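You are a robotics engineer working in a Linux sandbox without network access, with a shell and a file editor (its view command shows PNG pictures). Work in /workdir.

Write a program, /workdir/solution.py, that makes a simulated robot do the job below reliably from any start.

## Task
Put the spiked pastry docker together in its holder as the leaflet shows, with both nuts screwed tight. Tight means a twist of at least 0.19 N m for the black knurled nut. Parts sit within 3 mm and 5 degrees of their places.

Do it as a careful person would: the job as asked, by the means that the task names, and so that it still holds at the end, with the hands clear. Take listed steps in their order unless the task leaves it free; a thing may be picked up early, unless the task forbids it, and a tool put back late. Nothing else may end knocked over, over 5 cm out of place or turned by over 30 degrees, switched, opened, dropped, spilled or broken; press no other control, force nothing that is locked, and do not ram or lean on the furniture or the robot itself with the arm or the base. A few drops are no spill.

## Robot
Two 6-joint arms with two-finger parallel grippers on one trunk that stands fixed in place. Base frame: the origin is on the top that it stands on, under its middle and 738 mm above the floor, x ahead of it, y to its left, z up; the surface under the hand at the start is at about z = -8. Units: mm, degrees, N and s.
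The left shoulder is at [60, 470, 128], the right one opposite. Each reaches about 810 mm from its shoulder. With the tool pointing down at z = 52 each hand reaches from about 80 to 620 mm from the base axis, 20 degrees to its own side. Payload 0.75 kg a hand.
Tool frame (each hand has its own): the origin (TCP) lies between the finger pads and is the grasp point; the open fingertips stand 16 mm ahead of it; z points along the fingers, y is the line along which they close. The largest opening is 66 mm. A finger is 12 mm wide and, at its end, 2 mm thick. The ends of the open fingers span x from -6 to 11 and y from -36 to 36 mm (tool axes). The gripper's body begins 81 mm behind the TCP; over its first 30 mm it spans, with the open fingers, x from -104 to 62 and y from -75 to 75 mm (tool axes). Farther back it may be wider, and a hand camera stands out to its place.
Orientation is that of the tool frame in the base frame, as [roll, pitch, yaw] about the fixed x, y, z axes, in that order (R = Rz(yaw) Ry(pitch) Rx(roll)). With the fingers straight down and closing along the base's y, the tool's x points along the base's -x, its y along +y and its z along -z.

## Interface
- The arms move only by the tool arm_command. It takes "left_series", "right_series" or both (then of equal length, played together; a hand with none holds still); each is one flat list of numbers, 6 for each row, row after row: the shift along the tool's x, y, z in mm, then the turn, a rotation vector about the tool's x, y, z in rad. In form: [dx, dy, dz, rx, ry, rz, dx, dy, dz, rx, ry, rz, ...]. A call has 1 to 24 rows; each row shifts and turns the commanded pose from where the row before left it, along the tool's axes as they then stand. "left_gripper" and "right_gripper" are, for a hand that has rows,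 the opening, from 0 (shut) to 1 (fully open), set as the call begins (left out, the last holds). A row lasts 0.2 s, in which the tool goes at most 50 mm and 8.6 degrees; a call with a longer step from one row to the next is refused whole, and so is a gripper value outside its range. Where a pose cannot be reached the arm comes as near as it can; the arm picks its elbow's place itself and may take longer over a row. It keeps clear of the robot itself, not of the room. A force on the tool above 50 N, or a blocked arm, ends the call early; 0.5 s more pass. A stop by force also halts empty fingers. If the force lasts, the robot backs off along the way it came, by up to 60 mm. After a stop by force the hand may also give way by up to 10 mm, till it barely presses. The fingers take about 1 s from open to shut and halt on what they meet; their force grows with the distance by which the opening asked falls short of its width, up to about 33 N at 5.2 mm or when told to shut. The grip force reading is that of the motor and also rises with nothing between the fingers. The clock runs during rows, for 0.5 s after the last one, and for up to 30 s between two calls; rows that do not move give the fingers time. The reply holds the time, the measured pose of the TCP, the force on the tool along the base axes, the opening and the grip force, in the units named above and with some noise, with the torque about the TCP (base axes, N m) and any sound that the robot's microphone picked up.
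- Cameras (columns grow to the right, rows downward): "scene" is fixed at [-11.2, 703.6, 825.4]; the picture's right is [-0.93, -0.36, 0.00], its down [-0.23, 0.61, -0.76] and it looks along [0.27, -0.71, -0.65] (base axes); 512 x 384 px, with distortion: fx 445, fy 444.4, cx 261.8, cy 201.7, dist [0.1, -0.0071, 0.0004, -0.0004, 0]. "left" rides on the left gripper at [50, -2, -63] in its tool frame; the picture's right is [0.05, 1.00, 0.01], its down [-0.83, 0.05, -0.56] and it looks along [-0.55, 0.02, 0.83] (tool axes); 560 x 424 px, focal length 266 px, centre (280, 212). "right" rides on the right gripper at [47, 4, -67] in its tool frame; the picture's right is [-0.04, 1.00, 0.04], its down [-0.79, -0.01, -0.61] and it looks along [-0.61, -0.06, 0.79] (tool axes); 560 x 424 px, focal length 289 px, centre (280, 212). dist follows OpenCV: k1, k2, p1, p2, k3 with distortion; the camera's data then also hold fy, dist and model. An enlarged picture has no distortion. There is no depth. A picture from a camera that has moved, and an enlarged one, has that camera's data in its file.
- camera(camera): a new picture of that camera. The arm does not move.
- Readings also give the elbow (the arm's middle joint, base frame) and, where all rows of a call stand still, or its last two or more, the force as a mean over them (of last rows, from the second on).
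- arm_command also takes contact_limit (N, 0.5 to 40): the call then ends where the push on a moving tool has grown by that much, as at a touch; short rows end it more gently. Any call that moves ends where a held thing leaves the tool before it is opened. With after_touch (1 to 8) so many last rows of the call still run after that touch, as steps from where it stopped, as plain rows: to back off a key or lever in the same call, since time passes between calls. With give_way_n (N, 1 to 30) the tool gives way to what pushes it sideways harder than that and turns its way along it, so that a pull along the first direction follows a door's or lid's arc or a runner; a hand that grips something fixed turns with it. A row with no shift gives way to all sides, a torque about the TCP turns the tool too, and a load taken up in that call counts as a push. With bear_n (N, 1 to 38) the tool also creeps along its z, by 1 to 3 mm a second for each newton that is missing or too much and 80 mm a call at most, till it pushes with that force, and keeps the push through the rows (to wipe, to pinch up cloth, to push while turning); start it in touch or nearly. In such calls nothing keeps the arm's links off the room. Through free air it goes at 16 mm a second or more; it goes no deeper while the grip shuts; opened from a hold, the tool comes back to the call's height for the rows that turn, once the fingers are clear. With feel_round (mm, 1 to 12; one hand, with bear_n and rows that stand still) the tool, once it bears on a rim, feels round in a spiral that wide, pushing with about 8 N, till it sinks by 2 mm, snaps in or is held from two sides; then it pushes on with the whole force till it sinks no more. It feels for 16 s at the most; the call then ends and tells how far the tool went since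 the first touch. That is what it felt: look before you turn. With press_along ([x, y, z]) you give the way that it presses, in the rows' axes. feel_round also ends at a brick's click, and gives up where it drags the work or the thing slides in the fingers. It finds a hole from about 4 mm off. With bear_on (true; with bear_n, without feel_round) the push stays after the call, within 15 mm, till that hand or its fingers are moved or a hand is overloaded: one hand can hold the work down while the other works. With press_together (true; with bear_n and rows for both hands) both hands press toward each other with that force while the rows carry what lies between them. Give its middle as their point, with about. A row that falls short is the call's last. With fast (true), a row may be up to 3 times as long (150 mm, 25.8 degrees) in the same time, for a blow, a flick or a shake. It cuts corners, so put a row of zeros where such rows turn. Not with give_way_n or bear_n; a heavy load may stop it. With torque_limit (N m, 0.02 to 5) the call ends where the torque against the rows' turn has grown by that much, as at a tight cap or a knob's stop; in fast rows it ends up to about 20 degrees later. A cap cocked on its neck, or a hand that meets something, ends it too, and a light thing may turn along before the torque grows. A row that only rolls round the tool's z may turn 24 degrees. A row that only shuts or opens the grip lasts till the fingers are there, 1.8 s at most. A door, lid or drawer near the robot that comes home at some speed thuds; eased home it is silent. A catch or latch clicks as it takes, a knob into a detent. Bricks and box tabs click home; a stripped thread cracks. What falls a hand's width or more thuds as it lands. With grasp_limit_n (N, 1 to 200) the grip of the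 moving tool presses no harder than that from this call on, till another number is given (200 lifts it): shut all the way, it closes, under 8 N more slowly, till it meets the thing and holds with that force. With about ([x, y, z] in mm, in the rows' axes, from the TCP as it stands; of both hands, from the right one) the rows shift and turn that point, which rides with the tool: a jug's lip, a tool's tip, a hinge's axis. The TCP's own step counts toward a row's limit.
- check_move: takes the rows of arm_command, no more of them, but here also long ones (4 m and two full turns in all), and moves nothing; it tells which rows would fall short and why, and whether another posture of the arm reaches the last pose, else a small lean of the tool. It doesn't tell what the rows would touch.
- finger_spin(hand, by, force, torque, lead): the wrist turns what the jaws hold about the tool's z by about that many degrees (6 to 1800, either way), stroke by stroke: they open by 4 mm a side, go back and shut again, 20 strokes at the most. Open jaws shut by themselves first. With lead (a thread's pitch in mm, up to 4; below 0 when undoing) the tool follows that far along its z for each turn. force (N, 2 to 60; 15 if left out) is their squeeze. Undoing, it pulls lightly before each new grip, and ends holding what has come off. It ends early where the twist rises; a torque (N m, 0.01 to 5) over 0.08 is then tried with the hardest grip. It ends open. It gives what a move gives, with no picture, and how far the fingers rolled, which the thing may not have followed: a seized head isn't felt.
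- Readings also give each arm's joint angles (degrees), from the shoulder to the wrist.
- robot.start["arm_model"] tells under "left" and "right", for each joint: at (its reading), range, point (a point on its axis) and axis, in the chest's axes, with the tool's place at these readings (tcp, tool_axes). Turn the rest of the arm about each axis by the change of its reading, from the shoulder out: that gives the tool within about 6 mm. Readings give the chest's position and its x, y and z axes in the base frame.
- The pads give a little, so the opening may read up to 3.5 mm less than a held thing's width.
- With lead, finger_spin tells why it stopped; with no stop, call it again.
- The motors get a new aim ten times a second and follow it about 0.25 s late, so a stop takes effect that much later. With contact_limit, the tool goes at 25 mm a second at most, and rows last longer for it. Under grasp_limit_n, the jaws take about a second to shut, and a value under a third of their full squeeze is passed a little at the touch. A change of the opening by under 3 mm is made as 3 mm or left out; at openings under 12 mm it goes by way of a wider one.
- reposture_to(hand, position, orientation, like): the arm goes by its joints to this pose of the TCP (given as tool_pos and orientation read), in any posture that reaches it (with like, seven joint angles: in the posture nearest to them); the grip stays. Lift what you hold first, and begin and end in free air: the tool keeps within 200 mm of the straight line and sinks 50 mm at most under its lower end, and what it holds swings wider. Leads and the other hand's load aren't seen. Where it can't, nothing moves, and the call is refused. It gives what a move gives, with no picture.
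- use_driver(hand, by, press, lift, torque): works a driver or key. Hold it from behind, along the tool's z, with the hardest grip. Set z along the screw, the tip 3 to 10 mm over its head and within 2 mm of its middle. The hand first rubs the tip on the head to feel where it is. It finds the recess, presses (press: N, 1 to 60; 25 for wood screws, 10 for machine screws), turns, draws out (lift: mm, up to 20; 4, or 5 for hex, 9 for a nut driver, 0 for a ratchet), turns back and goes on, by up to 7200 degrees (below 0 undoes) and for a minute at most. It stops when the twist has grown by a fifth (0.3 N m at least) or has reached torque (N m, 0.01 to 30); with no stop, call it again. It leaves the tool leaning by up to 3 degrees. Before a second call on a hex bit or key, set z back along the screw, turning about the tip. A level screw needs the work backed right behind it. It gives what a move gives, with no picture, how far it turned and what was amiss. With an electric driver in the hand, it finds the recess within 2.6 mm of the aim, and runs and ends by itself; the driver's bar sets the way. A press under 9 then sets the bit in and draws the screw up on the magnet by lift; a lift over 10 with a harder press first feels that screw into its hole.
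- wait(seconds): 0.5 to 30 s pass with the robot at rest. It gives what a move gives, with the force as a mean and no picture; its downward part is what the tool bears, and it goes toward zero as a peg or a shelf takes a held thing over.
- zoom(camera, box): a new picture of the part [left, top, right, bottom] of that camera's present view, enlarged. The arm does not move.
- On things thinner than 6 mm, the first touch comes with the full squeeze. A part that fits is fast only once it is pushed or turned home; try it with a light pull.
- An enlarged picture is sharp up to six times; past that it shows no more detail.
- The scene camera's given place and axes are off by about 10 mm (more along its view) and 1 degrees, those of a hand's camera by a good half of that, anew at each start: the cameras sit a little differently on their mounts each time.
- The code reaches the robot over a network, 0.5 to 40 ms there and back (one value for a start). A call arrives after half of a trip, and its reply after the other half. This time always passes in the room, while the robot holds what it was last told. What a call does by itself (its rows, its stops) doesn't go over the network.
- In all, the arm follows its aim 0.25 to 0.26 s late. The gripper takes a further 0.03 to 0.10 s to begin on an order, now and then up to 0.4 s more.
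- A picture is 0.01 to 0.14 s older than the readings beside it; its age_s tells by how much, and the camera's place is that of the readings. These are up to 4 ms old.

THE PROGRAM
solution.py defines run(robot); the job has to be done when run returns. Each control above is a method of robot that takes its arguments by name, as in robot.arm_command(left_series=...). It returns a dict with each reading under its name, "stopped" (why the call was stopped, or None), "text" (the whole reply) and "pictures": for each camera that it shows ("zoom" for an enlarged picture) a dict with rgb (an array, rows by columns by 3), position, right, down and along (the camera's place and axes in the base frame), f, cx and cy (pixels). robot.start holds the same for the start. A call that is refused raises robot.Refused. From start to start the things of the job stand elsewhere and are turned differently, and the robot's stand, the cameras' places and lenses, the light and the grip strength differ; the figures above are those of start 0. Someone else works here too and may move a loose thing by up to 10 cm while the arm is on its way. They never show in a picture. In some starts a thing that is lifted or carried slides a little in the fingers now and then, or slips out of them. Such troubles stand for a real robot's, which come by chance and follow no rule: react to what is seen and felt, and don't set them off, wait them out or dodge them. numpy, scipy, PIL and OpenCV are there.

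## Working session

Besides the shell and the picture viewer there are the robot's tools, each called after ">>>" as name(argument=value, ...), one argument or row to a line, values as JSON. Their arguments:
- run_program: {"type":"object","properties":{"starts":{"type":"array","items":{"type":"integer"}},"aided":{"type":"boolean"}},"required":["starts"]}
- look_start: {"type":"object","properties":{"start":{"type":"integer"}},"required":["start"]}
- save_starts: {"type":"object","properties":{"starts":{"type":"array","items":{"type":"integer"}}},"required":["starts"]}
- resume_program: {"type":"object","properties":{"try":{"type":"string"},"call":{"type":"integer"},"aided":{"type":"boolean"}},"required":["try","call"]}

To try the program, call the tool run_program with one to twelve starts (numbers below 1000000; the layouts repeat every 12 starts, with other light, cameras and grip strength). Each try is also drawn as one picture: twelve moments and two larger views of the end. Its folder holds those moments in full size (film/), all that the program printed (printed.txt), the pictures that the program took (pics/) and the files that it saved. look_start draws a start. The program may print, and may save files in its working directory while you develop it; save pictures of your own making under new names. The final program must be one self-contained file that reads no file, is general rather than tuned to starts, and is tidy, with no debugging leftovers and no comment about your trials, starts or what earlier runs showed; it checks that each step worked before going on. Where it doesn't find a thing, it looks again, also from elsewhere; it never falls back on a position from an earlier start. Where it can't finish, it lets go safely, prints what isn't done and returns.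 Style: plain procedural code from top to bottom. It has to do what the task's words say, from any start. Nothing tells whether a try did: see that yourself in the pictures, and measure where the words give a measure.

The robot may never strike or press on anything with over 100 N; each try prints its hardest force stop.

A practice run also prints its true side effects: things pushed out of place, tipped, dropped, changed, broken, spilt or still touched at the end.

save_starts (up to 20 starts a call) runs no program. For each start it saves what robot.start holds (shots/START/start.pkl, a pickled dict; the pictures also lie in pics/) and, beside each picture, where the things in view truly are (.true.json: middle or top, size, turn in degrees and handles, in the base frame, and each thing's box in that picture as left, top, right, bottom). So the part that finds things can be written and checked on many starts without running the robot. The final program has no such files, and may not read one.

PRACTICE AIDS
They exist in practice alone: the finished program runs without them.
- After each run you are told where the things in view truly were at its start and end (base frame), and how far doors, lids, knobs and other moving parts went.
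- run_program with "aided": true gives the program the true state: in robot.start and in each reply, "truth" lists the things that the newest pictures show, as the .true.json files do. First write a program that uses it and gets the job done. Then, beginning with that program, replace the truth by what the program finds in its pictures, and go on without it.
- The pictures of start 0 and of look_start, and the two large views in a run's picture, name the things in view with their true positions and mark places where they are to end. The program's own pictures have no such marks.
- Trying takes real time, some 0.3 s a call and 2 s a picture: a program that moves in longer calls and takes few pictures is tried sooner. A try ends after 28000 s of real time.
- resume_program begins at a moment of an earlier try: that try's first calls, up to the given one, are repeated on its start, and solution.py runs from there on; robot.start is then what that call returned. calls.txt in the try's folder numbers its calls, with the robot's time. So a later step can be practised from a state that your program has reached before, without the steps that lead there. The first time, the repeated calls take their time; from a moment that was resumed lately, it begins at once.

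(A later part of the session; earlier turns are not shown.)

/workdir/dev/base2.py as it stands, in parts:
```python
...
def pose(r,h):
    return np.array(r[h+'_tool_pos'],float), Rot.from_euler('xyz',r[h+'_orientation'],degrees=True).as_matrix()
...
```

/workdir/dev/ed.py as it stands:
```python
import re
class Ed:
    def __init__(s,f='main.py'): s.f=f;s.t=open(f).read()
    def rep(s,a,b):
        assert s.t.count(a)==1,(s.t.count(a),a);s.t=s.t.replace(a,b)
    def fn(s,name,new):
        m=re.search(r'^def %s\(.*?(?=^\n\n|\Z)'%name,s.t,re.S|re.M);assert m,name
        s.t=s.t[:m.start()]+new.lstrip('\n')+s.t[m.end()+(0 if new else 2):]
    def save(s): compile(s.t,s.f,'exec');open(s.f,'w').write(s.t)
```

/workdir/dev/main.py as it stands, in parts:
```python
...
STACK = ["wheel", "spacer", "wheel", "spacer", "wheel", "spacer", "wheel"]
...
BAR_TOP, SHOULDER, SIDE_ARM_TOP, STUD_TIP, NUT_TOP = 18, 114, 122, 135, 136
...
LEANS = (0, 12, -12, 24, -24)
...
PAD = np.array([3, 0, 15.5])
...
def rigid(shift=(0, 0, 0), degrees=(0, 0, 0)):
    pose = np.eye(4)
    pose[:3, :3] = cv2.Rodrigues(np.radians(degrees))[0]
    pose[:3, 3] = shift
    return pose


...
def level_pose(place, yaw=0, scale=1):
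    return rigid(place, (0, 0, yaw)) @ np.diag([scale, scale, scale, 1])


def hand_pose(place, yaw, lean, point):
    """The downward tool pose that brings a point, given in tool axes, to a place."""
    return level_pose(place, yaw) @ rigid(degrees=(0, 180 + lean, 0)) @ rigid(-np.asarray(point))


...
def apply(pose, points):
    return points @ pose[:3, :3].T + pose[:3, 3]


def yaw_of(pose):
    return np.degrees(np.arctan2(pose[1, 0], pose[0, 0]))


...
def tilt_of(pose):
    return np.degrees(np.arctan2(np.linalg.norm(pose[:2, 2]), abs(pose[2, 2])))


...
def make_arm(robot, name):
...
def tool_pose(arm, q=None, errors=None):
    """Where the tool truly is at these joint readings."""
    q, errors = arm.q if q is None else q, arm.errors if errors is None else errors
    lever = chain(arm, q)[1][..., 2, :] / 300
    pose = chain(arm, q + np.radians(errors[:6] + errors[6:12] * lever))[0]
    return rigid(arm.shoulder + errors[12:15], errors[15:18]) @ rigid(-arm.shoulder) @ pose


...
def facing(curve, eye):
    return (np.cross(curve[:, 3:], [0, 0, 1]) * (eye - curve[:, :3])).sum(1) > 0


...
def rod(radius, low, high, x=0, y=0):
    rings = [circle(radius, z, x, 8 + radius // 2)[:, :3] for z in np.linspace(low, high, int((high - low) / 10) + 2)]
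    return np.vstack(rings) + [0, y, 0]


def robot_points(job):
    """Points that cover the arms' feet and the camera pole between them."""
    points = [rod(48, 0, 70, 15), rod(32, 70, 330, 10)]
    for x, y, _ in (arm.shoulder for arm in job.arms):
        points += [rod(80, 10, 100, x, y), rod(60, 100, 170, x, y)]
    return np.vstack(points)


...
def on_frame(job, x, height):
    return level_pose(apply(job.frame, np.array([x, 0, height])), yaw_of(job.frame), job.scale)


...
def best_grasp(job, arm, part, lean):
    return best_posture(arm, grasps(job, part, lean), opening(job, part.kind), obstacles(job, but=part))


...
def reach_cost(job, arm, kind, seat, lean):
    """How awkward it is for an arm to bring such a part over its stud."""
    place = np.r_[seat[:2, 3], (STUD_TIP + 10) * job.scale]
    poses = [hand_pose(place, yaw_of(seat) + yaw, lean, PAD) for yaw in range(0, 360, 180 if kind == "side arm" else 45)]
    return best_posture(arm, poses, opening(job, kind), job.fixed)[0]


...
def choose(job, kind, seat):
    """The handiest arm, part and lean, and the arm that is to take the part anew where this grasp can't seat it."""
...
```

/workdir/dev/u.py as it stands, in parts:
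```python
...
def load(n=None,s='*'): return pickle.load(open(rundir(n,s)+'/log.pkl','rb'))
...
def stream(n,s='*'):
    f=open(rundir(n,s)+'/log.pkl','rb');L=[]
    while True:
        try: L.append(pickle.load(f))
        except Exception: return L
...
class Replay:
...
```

```bash
cd /workdir/dev && cat > e2.py <<'E'
from ed import Ed
e=Ed()
e.rep('''# The kit at scale 1. The grip is the opening that the fingers read when they hold the part.
PARTS = {"wheel": Record(radius=16.8, height=16, hole=5.9, grip=48.5, lies=16),
         "spacer": Record(radius=10.8, height=10, hole=5.9, grip=20, lies=10),
         "nut": Record(radius=12.6, height=14, hole=3.8, grip=24.5, lies=14),
         "side arm": Record(radius=43, height=8, hole=3.7, grip=25, lies=23)}''',
'''# The kit at scale 1. The wall is how far down a part's side shows, the grip what the fingers read on it.
PARTS = {"wheel": Record(radius=16.8, height=16, hole=5.9, wall=0, grip=48.5, lies=16),
         "spacer": Record(radius=10.8, height=10, hole=5.9, wall=9.6, grip=20, lies=10),
         "nut": Record(radius=12.6, height=14, hole=3.8, wall=10.8, grip=24.5, lies=14),
         "side arm": Record(radius=43, height=8, hole=3.7, wall=8, grip=25, lies=23)}''')
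e.rep('''    foot = (top - [0, 0, size.height, 0, 0, 0])[facing(top, eye) & (kind != "wheel")]''',
'''    foot = (top - [0, 0, size.wall, 0, 0, 0])[facing(top, eye) & (size.wall > 0)]''')
e.rep('np.linalg.norm(strain) > 9','np.linalg.norm(strain) > 16')
e.rep('''[rod(80, 10, 100, x, y), rod(60, 100, 170, x, y)]''','''[rod(108, 10, 60, x, y), rod(72, 60, 100, x, y), rod(55, 100, 170, x, y)]''')
e.rep('''Points that cover the arms' feet and the camera pole between them.''','''Points that cover the camera pole and the arms' feet, with the room that the robot keeps from them.''')
e.rep('LOAD_BOX = np.array([[(-40, 0, 0), (46, 26, 19)]])','LOAD_BOX = np.array([[(-55, 0, 0), (60, 26, 25)]])')
e.fn('grasps','''
def grasps(job, part, lean):
    """The tool poses that take a part: a wheel by two upper spikes, the side arm toward the end that the hand leans to."""
    foot = part.pose[:3, 3] - [0, 0, PARTS[part.kind].height * job.scale]
    step, along = {"wheel": (45, 0), "side arm": (180, lean)}.get(part.kind, (15, 0))
    return [level_pose(foot, yaw_of(part.pose) + yaw) @ hand_pose((along, 0, 1.5 + abs(lean) / 10), 0, lean, PAD)
            for yaw in range(0, 360, step)]
''')
e.rep('misses=0)','tried=[])')
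e.rep('    part.misses += 1\n','    part.tried.append((arm.name, lean))\n')
e.rep('''    choices = [((best_grasp(job, arm, part, lean)[0] + 20) * (1 + part.misses) + min(cost, handover),
''','''    choices = [((best_grasp(job, arm, part, lean)[0] + 40) * (1 + part.tried.count((arm.name, lean))) + min(cost, handover),
''')
e.rep('reach_cost(job, each, "nut", seat))','reach_cost(job, each, "nut", seat, 0))')
e.fn('check_load','''
def check_load(arm):
    """Measures how the held part sits in the fingers, where it may slide and pivot. False where it isn't seen there."""
    kind, tool = arm.load.kind, tool_pose(arm)
    view = look_closely(arm, apply(tool, arm.load.hold[:3, 3]), PARTS[kind].radius + 12)
    view.pose = np.linalg.inv(tool) @ view.pose
    swing = 4 * (kind == "side arm")
    shifted, support = fit([view], kind, arm.load.hold, (5, 2, 5, 0, 0, swing, 0))
    pivoted, better = fit([view], kind, shifted, (2, 1, 2, 1, 10, swing / 2, 0))
    if max(support, better) < 0.5:
        return False
    arm.load.hold = pivoted if better > support + 0.07 else shifted
    return True
''')
e.save()
E
python e2.py && cat > b4.py <<'E'
from u import *
exec(open('main.py').read())
out=pickle.load(open('/tmp/hand.pkl','rb'))
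import sys,copy
R={k:[] for k in PARTS};prev=None
for o in out:
    if not o['hand']: prev=None;continue
    k=o['kind'];v=o['view'];T=v.tool
    look_closely=lambda *a: copy.copy(v);tool_pose=lambda a:T
    arm=Record(load=Record(kind=k,hold=prev if prev is not None else np.linalg.inv(T)@o['guess']));h0=arm.load.hold
    S=[];f0=fit
    def fit(*a): r=f0(*a);S.append(r[1]);return r
    ok=check_load(arm);fit=f0;prev=arm.load.hold
    Y=rigid(degrees=(0,0,-yaw_of(T)))[:3,:3];d=Y@(apply(T@prev,np.array([0,0,-PARTS[k].height/2]))-o['true'])
    piv=np.degrees(prev[:2,2]-h0[:2,2])
    if not ok or np.abs(d).max()>1.5 or abs(piv).max()>.01: print(o['s'],o['c'],k,ok,d,np.array(S),piv,'tilt %.1f'%tilt_of(T@prev))
    if ok: R[k].append(np.r_[d,S])
for k in R: print(k,len(R[k]),np.mean(R[k],0),np.std(R[k],0),np.min(R[k],0)[3:])
E
python b4.py
```

```text
4 535 spacer False [ 0.13 -0.31  0.59] [0.43 0.41] [0. 0.] tilt 0.2
4 562 spacer False [-0.47  0.1  -0.17] [0.43 0.4 ] [0. 0.] tilt 0.3
6 308 spacer True [-0.67 -0.67  0.41] [0.71 0.79] [-2.91 -0.09] tilt 2.4
6 540 spacer True [0.44 0.73 0.91] [0.83 0.93] [-1.26 -0.16] tilt 2.8
7 496 wheel True [-0.24  0.9   0.12] [0.64 0.77] [-0.13 -1.21] tilt 0.7
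7 521 spacer True [0.81 0.32 1.54] [0.96 1.  ] [0. 0.] tilt 0.3
7 536 spacer True [ 1.2  -0.08  1.81] [0.99 0.99] [0. 0.] tilt 1.8
7 539 spacer True [ 0.66 -0.26  1.59] [0.99 0.97] [0. 0.] tilt 1.4
7 574 spacer True [ 2.38 -0.13  3.88] [0.73 0.73] [0. 0.] tilt 2.1
7 734 nut True [-0.21 -0.15  1.98] [0.89 0.99] [ 2.82 -0.15] tilt 1.3
7 1016 nut True [0.73 0.32 2.05] [0.93 0.99] [0. 0.] tilt 3.5
37 397 wheel True [ 1.75 -0.22  1.08] [0.72 0.75] [0. 0.] tilt 1.2
37 482 wheel True [1.57 0.02 0.38] [0.78 0.76] [0. 0.] tilt 0.6
37 552 spacer True [ 0.12 -0.55 -1.58] [0.95 0.87] [0. 0.] tilt 6.4
37 555 spacer True [-1.64  0.32 -0.87] [0.93 1.  ] [10.52 -0.15] tilt 11.6
37 607 spacer True [-1.95 -0.47 -0.3 ] [0.99 0.99] [0. 0.] tilt 2.0
37 659 wheel True [1.52 0.33 0.8 ] [0.88 0.89] [0. 0.] tilt 1.2
37 701 side arm True [-1.47 -0.2  -1.51] [0.88 0.91] [-0.  0.] tilt 0.9
38 462 spacer True [-0.24 -0.49  0.4 ] [0.7  0.77] [-2.48  0.46] tilt 1.8
wheel 54 [ 0.16  0.   -0.07  0.82  0.81] [0.69 0.3  0.59 0.09 0.08] [0.58 0.61]
spacer 46 [-0.11  0.02 -0.02  0.83  0.82] [0.66 0.41 0.95 0.09 0.09] [0.68 0.66]
nut 22 [-0.17  0.1   0.23  0.91  0.92] [0.46 0.3  0.79 0.05 0.05] [0.83 0.82]
side arm 10 [-0.39 -0.21 -0.34  0.92  0.92] [0.66 0.13 0.62 0.04 0.03] [0.85 0.87]
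```

```bash
cd /workdir/dev && sed -i 's/better > support + 0.07/better > support + 0.15/' main.py && cat main.py src/hook.py > ../solution.py && cat > t12.py <<'E'
from u import *
import time,sys
exec(open('main.py').read())
def job_from(run,s,k=1):
    L=stream(run,s);R=Replay(L);J=[l for l in L if l['k']=='job'][k]['job']
    job=Record(arms=[make_arm(R,n) for n in('right','left')],sightings=[],scale=J['scale'],frame=J['frame'],loose=[Record(**dict(p,tried=[])) for p in J['loose']],mounted=[Record(**p) for p in J['mounted']],fixed=J['fixed'],clutter=J['clutter'])
    job.fixed=np.r_[job.fixed,robot_points(job)]
    for a,e in zip(job.arms,J['errors']): a.errors=e
    return job
if __name__=='__main__':
  for run,s in eval(sys.argv[1]):
    job=job_from(run,s)
    for kind,x,top in [(k,0,BAR_TOP+h) for k,h in zip(STACK,np.cumsum([PARTS[k].height for k in STACK]))]+[('side arm',30,122),('nut',0,136),('nut',60,136)]:
        t=time.time();arm,part,lean,taker=choose(job,kind,on_frame(job,x,top));a,b=best_grasp(job,arm,part,lean)[0],reach_cost(job,arm,kind,on_frame(job,x,top),lean)
        if a+b>8: print(s,kind,arm.name,part.pose[:2,3].round(),lean,taker and taker.name,'%.0f %.0f'%(a,b),[round(best_grasp(job,arm,part,l)[0],0).__float__() for l in LEANS])
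        job.loose=[p for p in job.loose if p is not part]
E
python t12.py "[(22,36),(22,37),(22,38),(22,39)]"; python -m pyflakes main.py 2>&1 | head
```

```text
36 spacer right [ 336. -253.] 0 None 34 0 [34.0, 43.0, 37.0, inf, 48.0]
36 wheel right [ 227. -402.] 0 None 12 0 [12.0, 17.0, 28.0, 34.0, 37.0]
36 spacer left [428.  98.] 0 right 0 inf [0.0, 13.0, 12.0, 25.0, 24.0]
36 wheel right [ 284. -335.] 0 None 16 0 [16.0, 40.0, 20.0, 25.0, 26.0]
36 side arm right [ 147. -348.] 12 None 45 13 [inf, 45.0, inf, 43.0, 48.0]
37 wheel right [ 223. -118.] 12 None 23 12 [inf, 23.0, inf, 26.0, 45.0]
37 wheel left [520. 123.] -12 None 12 29 [8.0, 13.0, 12.0, 25.0, 24.0]
37 wheel left [349. 161.] -12 None 12 29 [0.0, 12.0, 12.0, 24.0, 27.0]
37 spacer right [ 187. -456.] 12 None 44 12 [inf, 44.0, inf, 38.0, inf]
37 wheel left [267. 136.] -12 None 12 29 [0.0, 12.0, 12.0, 24.0, 25.0]
38 wheel right [ 384. -182.] 0 None 14 0 [14.0, 43.0, 40.0, 51.0, 41.0]
38 wheel right [316.  78.] -12 None 14 12 [inf, 17.0, 14.0, 25.0, 24.0]
38 wheel right [ 186. -391.] 12 None 26 12 [inf, 26.0, inf, 55.0, inf]
39 wheel right [285. -28.] 0 None 13 0 [13.0, 13.0, 31.0, 29.0, 26.0]
39 wheel left [387. 113.] 0 right 0 inf [0.0, 12.0, 12.0, 24.0, 24.0]
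39 spacer right [ 375. -167.] -24 None 53 24 [inf, inf, inf, inf, 53.0]
39 wheel left [242. 125.] 0 right 0 inf [0.0, 12.0, 12.0, 24.0, 24.0]
python3.13: No module named pyflakes
```

```bash
cd /workdir/dev && python - <<'E'
from ed import Ed
e=Ed()
e.rep('LEANS = (0, 12, -12, 24, -24)','LEANS = (0, 12, -12, 24, -24, 34, -34)')
e.rep('rated.append((tilt_of(pose) + 2 * max(0, room - free), pose))','rated.append((tilt_of(pose) ** 2 / 18 + max(0, room - free) ** 2 / 4, pose))')
e.rep('for _ in range(12):\n        seat','for _ in range(16):\n        seat')
e.save()
E
cat main.py src/hook.py > ../solution.py; python t12.py "[(22,36),(22,37),(22,38),(22,39),(21,7)]"
```

```text
36 spacer left [428.  98.] 0 right 0 inf [0.0, 9.0, 8.0, 33.0, 32.0, 65.0, 65.0]
36 wheel right [ 227. -402.] 0 None 9 0 [9.0, 10.0, 22.0, 38.0, 42.0, 72.0, 77.0]
36 spacer right [ 336. -253.] -12 None 40 8 [65.0, 68.0, 40.0, inf, 61.0, inf, 90.0]
36 wheel right [ 284. -335.] 0 None 15 0 [15.0, 52.0, 12.0, 33.0, 34.0, 65.0, 67.0]
36 side arm right [ 147. -348.] 12 None 71 9 [inf, 71.0, inf, 53.0, 63.0, 65.0, 69.0]
37 wheel right [ 223. -118.] 12 None 15 8 [inf, 15.0, inf, 34.0, 58.0, 66.0, 65.0]
37 wheel left [520. 123.] -12 None 8 25 [8.0, 9.0, 8.0, 33.0, 32.0, 65.0, 65.0]
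37 wheel left [349. 161.] -12 None 8 25 [0.0, 8.0, 8.0, 32.0, 33.0, 64.0, 67.0]
37 spacer right [ 187. -456.] 24 None 43 32 [inf, 71.0, inf, 43.0, inf, 75.0, inf]
37 wheel left [267. 136.] -12 None 8 25 [0.0, 8.0, 8.0, 32.0, 33.0, 64.0, 65.0]
38 wheel right [ 384. -182.] 0 None 11 0 [11.0, 67.0, 50.0, 76.0, 48.0, 106.0, 111.0]
38 wheel right [316.  78.] -12 None 10 8 [inf, 13.0, 10.0, 33.0, 32.0, 65.0, 65.0]
38 wheel right [ 186. -391.] 12 None 21 8 [inf, 21.0, inf, 90.0, inf, inf, 118.0]
39 wheel right [285. -28.] 0 None 9 0 [9.0, 9.0, 28.0, 37.0, 34.0, 115.0, 78.0]
39 wheel left [387. 113.] 0 right 0 inf [0.0, 8.0, 8.0, 32.0, 32.0, 64.0, 65.0]
39 spacer right [ 375. -167.] -24 None 76 32 [inf, inf, inf, inf, 76.0, inf, 105.0]
39 wheel left [242. 125.] 0 right 0 inf [0.0, 8.0, 8.0, 32.0, 32.0, 64.0, 65.0]
7 spacer right [ 146. -189.] -12 None 8 8 [0.0, 11.0, 8.0, 34.0, 33.0, 66.0, 65.0]
7 wheel left [408.  50.] -12 None 8 8 [18.0, 51.0, 8.0, 46.0, 35.0, inf, 115.0]
7 spacer right [ 197. -236.] -12 None 9 8 [1.0, 9.0, 9.0, 32.0, 33.0, 64.0, 65.0]
7 wheel right [ 275. -416.] -12 None 8 8 [0.0, 8.0, 8.0, 32.0, 33.0, 64.0, 66.0]
7 side arm right [ 201. -137.] -12 None 12 9 [35.0, inf, 12.0, inf, inf, inf, inf]
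7 nut right [ 294. -255.] -12 None 8 8 [0.0, 8.0, 8.0, 32.0, 34.0, 64.0, 65.0]
```

>>> run_program(
  starts=[41,44,45,46,47,48],
  aided=true,
)

```text
start 41: the program ran to its end; ended at 1088 s after 1136 calls; force stops 0; side effects: none; picture: runs/025_start41/film.png
truly, at the start (base frame, mm): spiked wheel middle [105.0, -25.0, 4.0], turned 102.0 degrees; blue spacer middle [241.0, -186.0, 1.0], turned 77.0 degrees; spiked wheel middle [447.0, -46.0, 4.0], turned 5.0 degrees; blue spacer middle [444.0, -265.0, 1.0], turned 15.0 degrees; spiked wheel middle [392.0, -388.0, 4.0], turned 74.0 degrees; blue spacer middle [325.0, 42.0, 1.0], turned 21.0 degrees; spiked wheel middle [317.0, 191.0, 4.0], turned -37.0 degrees; side arm middle [238.0, -453.0, 16.0], turned -158.0 degrees; black knurled nut middle [165.0, -290.0, 3.0], turned 59.0 degrees; black knurled nut middle [368.0, -575.0, 3.0], turned 132.0 degrees; chestnut paste roll middle [452.0, 423.0, 18.0], turned -115.0 degrees; docker frame middle [333.0, -223.0, 64.0], turned -88.0 degrees; paste board middle [452.0, 423.0, -2.0], turned -115.0 degrees; piston middle [400.0, 349.0, 38.0], turned -94.0 degrees; red seal ring middle [303.0, 466.0, -1.0]; press leaflet middle [570.0, 601.0, 124.0], turned -88.0 degrees
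truly, at the end (base frame, mm): spiked wheel middle [331.0, -142.0, 93.0], turned 42.0 degrees; spiked wheel middle [331.0, -142.0, 45.0], turned 129.0 degrees; spiked wheel middle [330.0, -142.0, 21.0], turned -141.0 degrees; blue spacer middle [330.0, -142.0, 81.0], turned -69.0 degrees; spiked wheel middle [330.0, -142.0, 69.0], turned 130.0 degrees; side arm middle [332.0, -171.0, 106.0], turned -89.0 degrees; black knurled nut middle [331.0, -142.0, 117.0], turned -60.0 degrees; black knurled nut middle [332.0, -198.0, 117.0], turned 131.0 degrees; press base middle [307.0, 593.0, 86.0], turned -88.0 degrees; red seal ring middle [303.0, 466.0, -1.0]; short rest middle [232.0, -448.0, 4.0], turned -53.0 degrees; catch cup middle [226.0, 451.0, 7.0], turned -103.0 degrees; clear barrel middle [290.0, 324.0, 21.0], turned -77.0 degrees; chestnut paste roll middle [452.0, 423.0, 18.0], turned -115.0 degrees; piston middle [400.0, 349.0, 38.0], turned -94.0 degrees; perforated die middle [170.0, 357.0, 11.0], turned -61.0 degrees
The docker is put together and both nuts are tight.

start 44: the program ran to its end; ended at 1075 s after 1144 calls; force stops 0; side effects: none; picture: runs/025_start44/film.png
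truly, at the start (base frame, mm): spiked wheel middle [389.0, -443.0, 5.0], turned -103.0 degrees; blue spacer middle [433.0, -356.0, 1.0], turned -51.0 degrees; spiked wheel middle [349.0, -152.0, 5.0], turned 70.0 degrees; blue spacer middle [391.0, -326.0, 1.0], turned 56.0 degrees; spiked wheel middle [374.0, 17.0, 5.0], turned 75.0 degrees; blue spacer middle [230.0, -372.0, 1.0], turned 103.0 degrees; spiked wheel middle [256.0, -55.0, 5.0], turned -25.0 degrees; side arm middle [338.0, -565.0, 16.0], turned -26.0 degrees; black knurled nut middle [161.0, -200.0, 4.0], turned -145.0 degrees; black knurled nut middle [189.0, -279.0, 4.0], turned 51.0 degrees; docker frame middle [321.0, -314.0, 73.0], turned -86.0 degrees; press base middle [270.0, 501.0, 92.0], turned -86.0 degrees; chestnut paste roll middle [367.0, 393.0, 18.0], turned -139.0 degrees; press leaflet middle [533.0, 517.0, 126.0], turned -86.0 degrees; paste board middle [367.0, 393.0, -2.0], turned -139.0 degrees; red seal ring middle [300.0, 345.0, -1.0]
truly, at the end (base frame, mm): spiked wheel middle [316.0, -224.0, 24.0], turned 40.0 degrees; spiked wheel middle [315.0, -224.0, 106.0], turned 116.0 degrees; spiked wheel middle [315.0, -224.0, 78.0], turned 24.0 degrees; spiked wheel middle [315.0, -224.0, 51.0], turned 87.0 degrees; side arm middle [318.0, -255.0, 121.0], turned 93.0 degrees; black knurled nut middle [319.0, -287.0, 132.0], turned 45.0 degrees; black knurled nut middle [316.0, -224.0, 132.0], turned -121.0 degrees; press base middle [270.0, 501.0, 92.0], turned -86.0 degrees; short rest middle [337.0, -565.0, 4.0], turned -116.0 degrees; chestnut paste roll middle [367.0, 393.0, 18.0], turned -139.0 degrees; docker frame middle [321.0, -315.0, 73.0], turned -87.0 degrees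; press leaflet middle [533.0, 517.0, 126.0], turned -86.0 degrees; long sleeve middle [383.0, 695.0, 49.0], turned -86.0 degrees; paste board middle [367.0, 393.0, -2.0], turned -139.0 degrees; barrel shelf middle [254.0, 674.0, 15.0], turned 4.0 degrees; red seal ring middle [300.0, 345.0, -1.0]
The docker is put together and both nuts are tight.

start 45: the program ran to its end; ended at 1116 s after 1184 calls; force stops 0; side effects: none; picture: runs/025_start45/film.png
truly, at the start (base frame, mm): spiked wheel middle [476.0, 173.0, 4.0], turned 16.0 degrees; blue spacer middle [291.0, -162.0, 1.0], turned 101.0 degrees; spiked wheel middle [295.0, -536.0, 4.0], turned -159.0 degrees; blue spacer middle [437.0, -191.0, 1.0], turned 81.0 degrees; spiked wheel middle [421.0, 11.0, 4.0], turned -35.0 degrees; blue spacer middle [94.0, -218.0, 1.0], turned -7.0 degrees; spiked wheel middle [434.0, -121.0, 4.0], turned -156.0 degrees; side arm middle [241.0, -418.0, 15.0], turned 60.0 degrees; black knurled nut middle [269.0, -65.0, 3.0], turned 165.0 degrees; black knurled nut middle [192.0, -188.0, 3.0], turned -11.0 degrees; docker frame middle [347.0, -203.0, 71.0], turned -84.0 degrees; chestnut paste roll middle [384.0, 509.0, 18.0], turned -115.0 degrees; piston middle [416.0, 404.0, 36.0], turned -67.0 degrees; paste board middle [384.0, 509.0, -3.0], turned -115.0 degrees; clear barrel middle [330.0, 365.0, 21.0], turned -123.0 degrees; red seal ring middle [300.0, 460.0, -2.0]
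truly, at the end (base frame, mm): spiked wheel middle [339.0, -113.0, 104.0], turned 41.0 degrees; spiked wheel middle [339.0, -113.0, 23.0], turned -3.0 degrees; spiked wheel middle [339.0, -112.0, 77.0], turned -108.0 degrees; spiked wheel middle [339.0, -112.0, 50.0], turned 95.0 degrees; side arm middle [342.0, -144.0, 119.0], turned 95.0 degrees; black knurled nut middle [345.0, -176.0, 131.0], turned -121.0 degrees; black knurled nut middle [339.0, -113.0, 131.0], turned -8.0 degrees; chestnut paste roll middle [384.0, 509.0, 18.0], turned -115.0 degrees; red seal ring middle [300.0, 460.0, -2.0]; press base middle [292.0, 621.0, 80.0], turned -114.0 degrees; short rest middle [247.0, -410.0, 3.0], turned -51.0 degrees; catch cup middle [194.0, 466.0, 6.0], turned -100.0 degrees; paste board middle [384.0, 509.0, -3.0], turned -115.0 degrees; clear barrel middle [330.0, 365.0, 21.0], turned -123.0 degrees; piston middle [416.0, 404.0, 36.0], turned -67.0 degrees; press leaflet middle [530.0, 636.0, 118.0], turned -84.0 degrees
The docker is put together and both nuts are tight.

start 46: the program ran to its end; ended at 1073 s after 1125 calls; force stops 0; side effects: none; picture: runs/025_start46/film.png
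truly, at the start (base frame, mm): spiked wheel middle [340.0, 50.0, 5.0], turned -71.0 degrees; blue spacer middle [183.0, -24.0, 2.0], turned -116.0 degrees; spiked wheel middle [235.0, 85.0, 5.0], turned 104.0 degrees; blue spacer middle [95.0, 12.0, 2.0], turned 45.0 degrees; spiked wheel middle [269.0, -127.0, 5.0], turned -72.0 degrees; blue spacer middle [140.0, -92.0, 2.0], turned -178.0 degrees; spiked wheel middle [434.0, -114.0, 5.0], turned -141.0 degrees; side arm middle [483.0, -385.0, 16.0], turned -127.0 degrees; black knurled nut middle [215.0, -253.0, 4.0], turned 17.0 degrees; black knurled nut middle [158.0, -189.0, 4.0], turned 120.0 degrees; docker frame middle [359.0, -154.0, 73.0], turned -83.0 degrees; short rest middle [489.0, -371.0, 4.0], turned -98.0 degrees; docker leaflet middle [616.0, -19.0, 128.0], turned -89.0 degrees; brass thumb nut middle [360.0, 283.0, 4.0], turned -81.0 degrees; brass thumb nut middle [280.0, 285.0, 4.0], turned -97.0 degrees; guide bush middle [182.0, 292.0, 5.0], turned -33.0 degrees
truly, at the end (base frame, mm): spiked wheel middle [348.0, -62.0, 79.0], turned -169.0 degrees; spiked wheel middle [348.0, -61.0, 52.0], turned 27.0 degrees; spiked wheel middle [348.0, -61.0, 24.0], turned 44.0 degrees; spiked wheel middle [348.0, -62.0, 107.0], turned -94.0 degrees; side arm middle [352.0, -94.0, 122.0], turned -84.0 degrees; black knurled nut middle [355.0, -126.0, 133.0], turned 141.0 degrees; black knurled nut middle [348.0, -62.0, 133.0], turned -132.0 degrees; red seal ring middle [295.0, 505.0, -1.0]; chestnut paste roll middle [410.0, 516.0, 16.0], turned -48.0 degrees; catch cup middle [219.0, 463.0, 6.0], turned -55.0 degrees; clear barrel middle [332.0, 376.0, 22.0], turned -98.0 degrees; paste board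 middle [410.0, 516.0, -2.0], turned -48.0 degrees; press base middle [208.0, 646.0, 88.0], turned -102.0 degrees; perforated die middle [199.0, 386.0, 10.0], turned -118.0 degrees; piston middle [449.0, 449.0, 37.0], turned -88.0 degrees; press leaflet middle [523.0, 689.0, 128.0], turned -83.0 degrees
The docker is put together and both nuts are tight.

start 47: the program ran to its end; ended at 1248 s after 1286 calls; force stops 0; side effects: none; picture: runs/025_start47/film.png
truly, at the start (base frame, mm): spiked wheel middle [217.0, -306.0, -1.0], turned -10.0 degrees; blue spacer middle [85.0, -271.0, -4.0], turned 93.0 degrees; spiked wheel middle [239.0, -132.0, -1.0], turned 161.0 degrees; blue spacer middle [166.0, -328.0, -4.0], turned -122.0 degrees; spiked wheel middle [164.0, -186.0, -1.0], turned -5.0 degrees; blue spacer middle [177.0, 147.0, -4.0], turned 146.0 degrees; spiked wheel middle [311.0, 97.0, -1.0], turned -146.0 degrees; side arm middle [342.0, -399.0, 11.0], turned -69.0 degrees; black knurled nut middle [382.0, -211.0, -2.0], turned -134.0 degrees; black knurled nut middle [175.0, -6.0, -2.0], turned 36.0 degrees; clear barrel middle [376.0, 385.0, 14.0], turned -91.0 degrees; red seal ring middle [387.0, 499.0, -6.0]; piston middle [454.0, 382.0, 33.0], turned -110.0 degrees; chestnut paste roll middle [508.0, 471.0, 12.0], turned -50.0 degrees; short rest middle [332.0, -408.0, -1.0], turned -143.0 degrees; catch cup middle [308.0, 436.0, 2.0], turned -138.0 degrees
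truly, at the end (base frame, mm): spiked wheel middle [315.0, -95.0, 46.0], turned -104.0 degrees; spiked wheel middle [315.0, -95.0, 74.0], turned 106.0 degrees; blue spacer middle [315.0, -95.0, 88.0], turned -143.0 degrees; spiked wheel middle [315.0, -96.0, 19.0], turned 75.0 degrees; blue spacer middle [315.0, -96.0, 60.0], turned -42.0 degrees; spiked wheel middle [315.0, -95.0, 102.0], turned 106.0 degrees; side arm middle [312.0, -126.0, 116.0], turned -97.0 degrees; black knurled nut middle [308.0, -159.0, 128.0], turned -32.0 degrees; black knurled nut middle [316.0, -95.0, 128.0], turned -145.0 degrees; catch cup middle [308.0, 436.0, 2.0], turned -138.0 degrees; short rest middle [332.0, -408.0, -1.0], turned -143.0 degrees; red seal ring middle [387.0, 499.0, -6.0]; clear barrel middle [376.0, 385.0, 14.0], turned -91.0 degrees; perforated die middle [238.0, 377.0, 7.0], turned -112.0 degrees; press base middle [395.0, 624.0, 81.0], turned -96.0 degrees; piston middle [454.0, 382.0, 33.0], turned -110.0 degrees
The docker is put together and both nuts are tight.

start 48: the program ran to its end; ended at 1240 s after 1352 calls; force stops 0; side effects: none; picture: runs/025_start48/film.png
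truly, at the start (base frame, mm): spiked wheel middle [225.0, -403.0, 0.0], turned 76.0 degrees; blue spacer middle [336.0, -254.0, -3.0], turned -163.0 degrees; spiked wheel middle [99.0, -237.0, 0.0], turned 112.0 degrees; blue spacer middle [207.0, 19.0, -3.0], turned 54.0 degrees; spiked wheel middle [364.0, -15.0, 0.0], turned 102.0 degrees; blue spacer middle [431.0, 96.0, -3.0], turned 160.0 degrees; spiked wheel middle [283.0, -336.0, 0.0], turned -93.0 degrees; side arm middle [147.0, -348.0, 12.0], turned 127.0 degrees; black knurled nut middle [393.0, -312.0, -1.0], turned -46.0 degrees; black knurled nut middle [114.0, -84.0, -1.0], turned -104.0 degrees; clear barrel middle [335.0, 373.0, 17.0], turned -63.0 degrees; red seal ring middle [315.0, 455.0, -5.0]; docker frame middle [288.0, -195.0, 60.0], turned -92.0 degrees; chestnut paste roll middle [413.0, 432.0, 14.0], turned -34.0 degrees; catch cup middle [229.0, 503.0, 3.0], turned -60.0 degrees; perforated die middle [199.0, 362.0, 7.0], turned -79.0 degrees
truly, at the end (base frame, mm): spiked wheel middle [291.0, -115.0, 65.0], turned -10.0 degrees; spiked wheel middle [291.0, -115.0, 17.0], turned 171.0 degrees; blue spacer middle [291.0, -114.0, 29.0], turned 156.0 degrees; spiked wheel middle [291.0, -115.0, 41.0], turned -145.0 degrees; blue spacer middle [291.0, -115.0, 53.0], turned 20.0 degrees; spiked wheel middle [290.0, -115.0, 90.0], turned -57.0 degrees; side arm middle [290.0, -142.0, 103.0], turned 88.0 degrees; black knurled nut middle [289.0, -171.0, 113.0], turned 32.0 degrees; black knurled nut middle [290.0, -115.0, 113.0], turned -131.0 degrees; catch cup middle [229.0, 503.0, 3.0], turned -60.0 degrees; red seal ring middle [315.0, 455.0, -5.0]; press base middle [309.0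, 620.0, 86.0], turned -92.0 degrees; clear barrel middle [335.0, 373.0, 17.0], turned -63.0 degrees; chestnut paste roll middle [413.0, 432.0, 14.0], turned -34.0 degrees; paste board middle [413.0, 432.0, -5.0], turned -34.0 degrees; perforated die middle [199.0, 362.0, 7.0], turned -79.0 degrees
The docker is put together and both nuts are tight.
```

```bash
cd /workdir/dev && cp main.py v025.py && python sum.py 25 | head -150
```

```text
===== 41 | scale 0.94 frame <324.1 -141.0 0.0 y-86 t0.0 s0.936> 86  10 | scale 0.94 frame <326.8 -141.1 -0.1 y-88 t0.3 s0.937> 108 10
 210 mount wheel 0 34: pick r 388.1 -386.3 16.0 thread L L insp <327.3 -141.7 31.6 t1.4
 262 mount spacer 0 44: pick r 237.3 -184.0 10.0 thread L L insp <326.7 -141.3 41.0 t1.4
 319 mount wheel 0 60: pick r 443.1 -44.4 16.0 thread L L insp <328.1 -140.8 55.9 t0.6
 376 mount spacer 0 70: pick r 440.7 -262.4 10.0 thread L L insp <328.2 -141.1 65.3 t2.0
 431 mount wheel 0 86: pick l 312.6 192.1 16.0 put_down pick r 188.2 -5.0 15.0 thread L L insp <327.3 -141.3 80.0 t0.8
 526 mount spacer 0 96: pick r 321.3 43.9 10.0 thread L L insp <326.8 -140.4 89.3 t1.8
 580 mount wheel 0 112: pick r 102.2 -24.2 16.0 thread L L insp <327.0 -140.5 104.6 t0.3
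 622 mount side arm 30.0 122: pick r 234.7 -451.5 23.0 thread L L insp <328.8 -169.1 113.6 t0.3
 660 mount nut 0 136: pick r 161.9 -288.6 14.0 thread L L insp <326.8 -141.2 132.7 t0.8
 695 screw 0: s0.08 s0.09 s0.08 s0.09 s0.08 s0.08 TIGHT [0.11, 0.08, 0.23, 0.29, 0.3, 0.39, 0.45, 0.43] fr 0.07 insp <327.2 -140.3 127.3 t1.2
 899 mount nut 60 136: pick r 364.2 -573.6 14.0 thread L L insp <329.5 -196.7 132.8 t1.2
 933 screw 60: s0.07 s0.08 s0.08 s0.08 s0.10 s0.10 TIGHT [0.11, 0.07, 0.11, 0.13, 0.33, 0.4, 0.47, 0.49] fr 0.07 insp <328.9 -197.2 126.8 t0.4  1136 cpu 36.92
===== 44 | scale 1.06 frame <316.6 -224.7 0.0 y-86 t0.0 s1.058> 73  10 | scale 1.06 frame <318.4 -224.0 -0.2 y-86 t0.4 s1.058> 95  10
 198 mount wheel 0 34: pick r 390.7 -443.5 16.0 thread L L insp <318.3 -222.6 35.0 t1.6
 250 mount spacer 0 44: pick r 231.6 -372.3 10.0 thread L L insp <317.5 -223.0 46.0 t2.7
 316 mount wheel 0 60: pick r 259.3 -54.6 16.0 thread L L insp <317.9 -223.2 62.3 t2.0
 367 mount spacer 0 70: pick r 435.4 -356.0 10.0 thread L L insp <317.1 -222.6 73.0 t2.6
 425 mount wheel 0 86: pick r 377.8 16.2 16.0 thread L L insp <317.7 -224.1 90.0 t2.0
 485 mount spacer 0 96: pick r 393.0 -326.8 10.0 thread L L insp <318.0 -224.2 101.1 t0.7
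 544 mount wheel 0 112: pick r 351.8 -152.4 16.0 thread L L insp <316.9 -223.8 117.8 t0.9
 596 mount side arm 30.0 122: pick r 339.4 -565.0 23.0 thread L L insp <319.9 -255.9 128.4 t0.2
 650 mount nut 0 136: pick r 191.8 -278.8 14.0 thread L L insp <317.0 -222.9 150.1 t0.3
 688 screw 0: s0.10 s0.11 s0.10 s0.10 s0.12 s0.09 TIGHT [0.12, 0.12, 0.1, 0.09, 0.25, 0.17, 0.44, 0.53] fr 0.08 insp <318.0 -223.1 143.6 t0.9
 892 mount nut 60 136: pick r 163.8 -199.6 14.0 thread L L insp <320.6 -286.9 150.0 t0.6
 933 screw 60: s0.09 s0.08 s0.08 s0.07 s0.11 s0.10 TIGHT [0.16, 0.08, 0.11, 0.07, 0.1, 0.13, 0.41, 0.43] fr 0.06 insp <321.4 -287.1 143.9 t1.1  1144 cpu 33.37
===== 45 | scale 1.05 frame <339.2 -113.4 0.0 y-82 t0.0 s1.053> 99  10 | scale 1.05 frame <343.4 -112.8 -0.1 y-85 t0.3 s1.052> 121 10
 230 mount wheel 0 34: pick r 296.2 -536.2 16.0 thread L L insp <343.9 -112.6 34.6 t1.2
 296 mount spacer 0 44: pick r 98.5 -216.8 10.0 thread L L insp <344.4 -111.6 46.3 t2.3
 360 mount wheel 0 60: pick r 439.8 -122.4 16.0 thread L L insp <343.9 -111.3 62.8 t2.4
 421 mount spacer 0 70: pick r 441.8 -192.5 10.0 thread L L insp <344.8 -111.8 73.9 t2.7
 477 mount wheel 0 86: pick r 427.9 10.0 16.0 thread L L insp <344.0 -111.0 89.8 t0.7
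 532 mount spacer 0 96: pick r 295.8 -162.2 10.0 thread L L insp <342.6 -112.6 100.6 t2.9
 590 mount wheel 0 112: pick l 484.5 171.0 16.0 put_down pick r 139.7 -5.0 16.8 thread L L insp <343.9 -112.9 116.9 t0.3
 671 mount side arm 30.0 122: pick r 243.9 -417.2 23.0 thread L L insp <346.7 -143.4 128.1 t1.0
 711 mount nut 0 136: pick r 197.1 -186.9 14.0 thread L L insp <343.2 -113.0 149.0 t0.5
 756 screw 0: s0.08 s0.10 s0.08 s0.09 s0.08 s0.10 TIGHT [0.07, 0.09, 0.11, 0.2, 0.26, 0.34, 0.41, 0.48] fr 0.06 insp <344.0 -112.6 143.0 t0.5
 944 mount nut 60 136: pick r 275.5 -64.2 14.0 thread L lower!976 [-0.22 0.45 -0.84] L insp <349.7 -174.9 148.9 t0.8
 984 screw 60: s0.08 s0.08 s0.07 s0.08 s0.10 s0.10 TIGHT [-0.02, 0.07, 0.08, 0.06, 0.11, 0.31, 0.46, 0.49] fr 0.06 insp <349.1 -175.7 143.1 t0.7  1184 cpu 36.13
===== 46 | scale 1.06 frame <344.9 -61.1 0.0 y-80 t0.0 s1.065> 102 10 | scale 1.06 frame <348.8 -60.2 0.0 y-83 t0.4 s1.065> 129 10
 235 mount wheel 0 34: pick r 270.2 -124.5 16.0 thread L L insp <349.8 -59.2 36.8 t1.0
 301 mount spacer 0 44: pick r 141.1 -90.5 10.0 thread L L insp <349.6 -60.4 47.2 t2.3
 362 mount wheel 0 60: pick r 234.6 87.6 16.0 thread L L insp <349.3 -58.7 64.0 t1.3
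 412 mount spacer 0 70: pick r 183.7 -22.3 10.0 thread L L insp <348.2 -59.7 74.6 t2.9
 470 mount wheel 0 86: pick r 339.5 53.1 16.0 thread L L insp <349.8 -58.7 91.9 t1.5
 521 mount spacer 0 96: pick r 95.8 13.0 10.0 thread L lower!566 [-0.34 -0.47 -0.84] L insp <349.0 -59.7 102.0 t3.3
 575 mount wheel 0 112: pick r 435.0 -111.0 16.0 thread L L insp <349.3 -59.7 118.8 t0.8
 625 mount side arm 30.0 122: pick r 486.0 -381.4 23.0 thread L L insp <352.8 -91.7 129.8 t0.7
 668 mount nut 0 136: pick r 160.0 -187.1 14.0 thread L L insp <349.6 -59.0 150.6 t0.5
 713 screw 0: s0.11 s0.12 s0.10 s0.11 s0.12 TIGHT [0.13, 0.09, 0.07, 0.09, 0.11, 0.1, 0.45, 0.48] fr 0.1 insp <348.9 -59.5 144.8 t0.4
 902 mount nut 60 136: pick r 216.5 -251.2 14.0 thread L L insp <357.4 -123.4 150.5 t0.5
 936 screw 60: s0.11 s0.10 s0.10 s0.10 s0.11 TIGHT [0.12, 0.12, 0.08, 0.08, 0.09, 0.1, 0.41, 0.45] fr 0.08 insp <357.1 -123.0 144.9 t0.9  1125 cpu 37.94
===== 47 | scale 1.06 frame <311.5 -97.3 0.0 y-94 t0.0 s1.064> 88  10 | scale 1.06 frame <317.0 -96.9 0.0 y-96 t0.3 s1.064> 109 10
 212 mount wheel 0 34: pick r 165.0 -185.6 16.0 thread L L insp <316.5 -96.6 35.6 t0.9
 263 mount spacer 0 44: pick r 86.5 -271.3 10.0 thread L L insp <316.3 -95.8 47.2 t2.1
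 318 mount wheel 0 60: pick r 217.9 -306.5 16.0 thread L L insp <316.4 -96.0 63.3 t2.1
 372 mount spacer 0 70: pick r 167.0 -328.4 10.0 [382 row 1 (row 1: the arm would meet the robot's body; short by 4.0 mm and 0.0 degrees)] lower!383 [-0.32 -0.04 -5.3 ] FAIL@384 pick r 167.0 -328.3 10.6 [394 row 1 (row 1: the arm would meet the robot's body; short by 4.0 mm and 0.0 degrees)] lower!395 [-0.18 1.02 -8.94] FAIL@396 pick r 166.8 -328.4 10.6 [406 row 1 (row 1: the arm would meet the robot's body; short by 5.0 mm and 0.0 degrees)] lower!406 [ 0.21 -0.21 -9.73] FAIL@407 pick r 166.8 -328.5 10.6 [418 row 1 (row 1: the arm would meet the robot's body; short by 4.0 mm and 0.0 degrees)] lower!419 [ 0. 0.78 -4.26] FAIL@420 pick l 178.4 145.6 10.0 put_down pick r 246.4 -5.0 10.6 thread L L insp <316.1 -97.0 74.3 t2.8
 506 mount wheel 0 86: pick r 240.0 -131.8 16.0 thread L L insp <316.1 -95.4 90.9 t1.0
 550 mount spacer 0 96: pick r 167.0 -328.6 10.6 [559 row 1 (row 1: the arm would meet the robot's body; short by 4.0 mm and 0.0 degrees)] lower!560 [-0.1 -0.56 -8.34] FAIL@561 pick r 167.1 -328.3 10.6 [572 row 1 (row 1: the arm would meet the robot's body; short by 5.0 mm and 0.0 degrees)] lower!573 [ 0.06 0.1 -4.8 ] FAIL@574 pick r 167.0 -328.5 10.6 thread L L insp <315.7 -97.0 102.0 t2.4
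 623 mount wheel 0 112: pick r 312.4 96.7 16.0 thread L L insp <315.5 -95.9 118.3 t1.5
 677 mount side arm 30.0 122: pick r 342.6 -399.8 23.0 thread L L insp <312.7 -128.3 129.6 t0.7
 728 mount nut 0 136: pick r 176.1 -7.1 14.0 thread L L insp <316.4 -96.2 152.3 t0.4
 766 screw 0: s0.11 s0.11 s0.11 s0.11 s0.11 s0.11 s0.12 TIGHT [0.1, 0.06, 0.07, 0.1, 0.11, 0.13, 0.43, 0.47] fr 0.08 insp <316.8 -95.7 144.9 t0.8
 999 mount nut 60 136: pick r 383.8 -212.2 14.0 thread L lower!1037 [-0.69 0.19 -0.78] L insp <309.7 -159.3 152.5 t0.8
 1045 screw 60: s0.12 s0.12 s0.09 s0.12 s0.10 s0.10 s0.11 s0.13 TIGHT [-0.08, -0.09, -0.09, 0.02, -0.01, 0.38, 0.46, 0.48] fr 0.1 insp <309.1 -159.5 144.7 t0.5  1285 cpu 42.49
===== 48 | scale 0.94 frame <287.0 -114.7 0.0 y-90 t0.0 s0.938> 96  10 | scale 0.94 frame <288.2 -113.7 0.0 y-91 t0.4 s0.939> 119 10
 244 mount wheel 0 34: pick r 99.0 -237.7 16.0 thread L L insp <288.8 -114.0 32.0 t0.8
 302 mount spacer 0 44: pick r 205.4 19.2 10.0 thread L L insp <289.0 -113.1 41.7 t2.6
 358 mount wheel 0 60: pick r 362.5 -14.2 16.0 thread L L insp <288.6 -112.6 56.5 t1.5
 411 mount spacer 0 70: pick l 428.2 98.3 10.0 put_down pick r 130.0 5.0 9.4 thread L lower!489 [ -0.89 0.12 -48.94] lower!497 [ 2.04 2.47 -53.03] lower!504 [ 2.04 2.16 -50.5 ] lower!511 [ 0.42 0.02 -49.56] L insp <287.8 -113.7 66.1 t2.7
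 534 mount wheel 0 86: pick r 226.2 -402.1 16.0 thread L lower!575 [ -0.64 -0.64 -39.23] lower!581 [ 3.03 3.64 -44.39] lower!588 [ 1. 1.25 -40.45] [596 F22] lower!597 [ -0.43 -1.25 -40.24] L insp <288.7 -114.1 80.2 t0.4
 617 mount spacer 0 96: pick r 335.9 -253.3 10.0 thread L L insp <288.1 -113.3 90.6 t3.3
 676 mount wheel 0 112: pick r 283.6 -335.4 16.0 [692 F35] [693 F35] FAIL@694 pick r 283.6 -335.3 15.0 search FAIL@700 pick r 248.1 -424.4 15.0 thread L L insp <288.7 -112.8 105.1 t0.2
 747 mount side arm 30.0 122: pick r 147.2 -349.2 23.0 thread L L insp <289.4 -140.4 114.2 t0.3
 786 mount nut 0 136: pick r 113.2 -84.2 14.0 thread L settle!819 [-0.24 -2.11 0.84] L L L insp <289.3 -112.9 133.8 t0.8
 855 screw 0: s0.10 s0.08 s0.10 s0.08 s0.10 s0.08 s0.08 TIGHT [0.09, 0.1, 0.06, 0.13, 0.32, 0.4, 0.46, 0.54] fr 0.08 insp <288.9 -113.1 127.1 t0.7
 1078 mount nut 60 136: pick r 392.8 -310.9 14.0 thread L L insp <288.2 -169.2 134.0 t1.0
 1125 screw 60: s0.08 s0.08 s0.09 s0.08 s0.08 s0.08 s0.08 TIGHT [0.1, 0.08, 0.1, 0.12, 0.34, 0.33, 0.43, 0.46] fr 0.07 insp <287.8 -169.7 127.0 t0.8  1352 cpu 38.47
```

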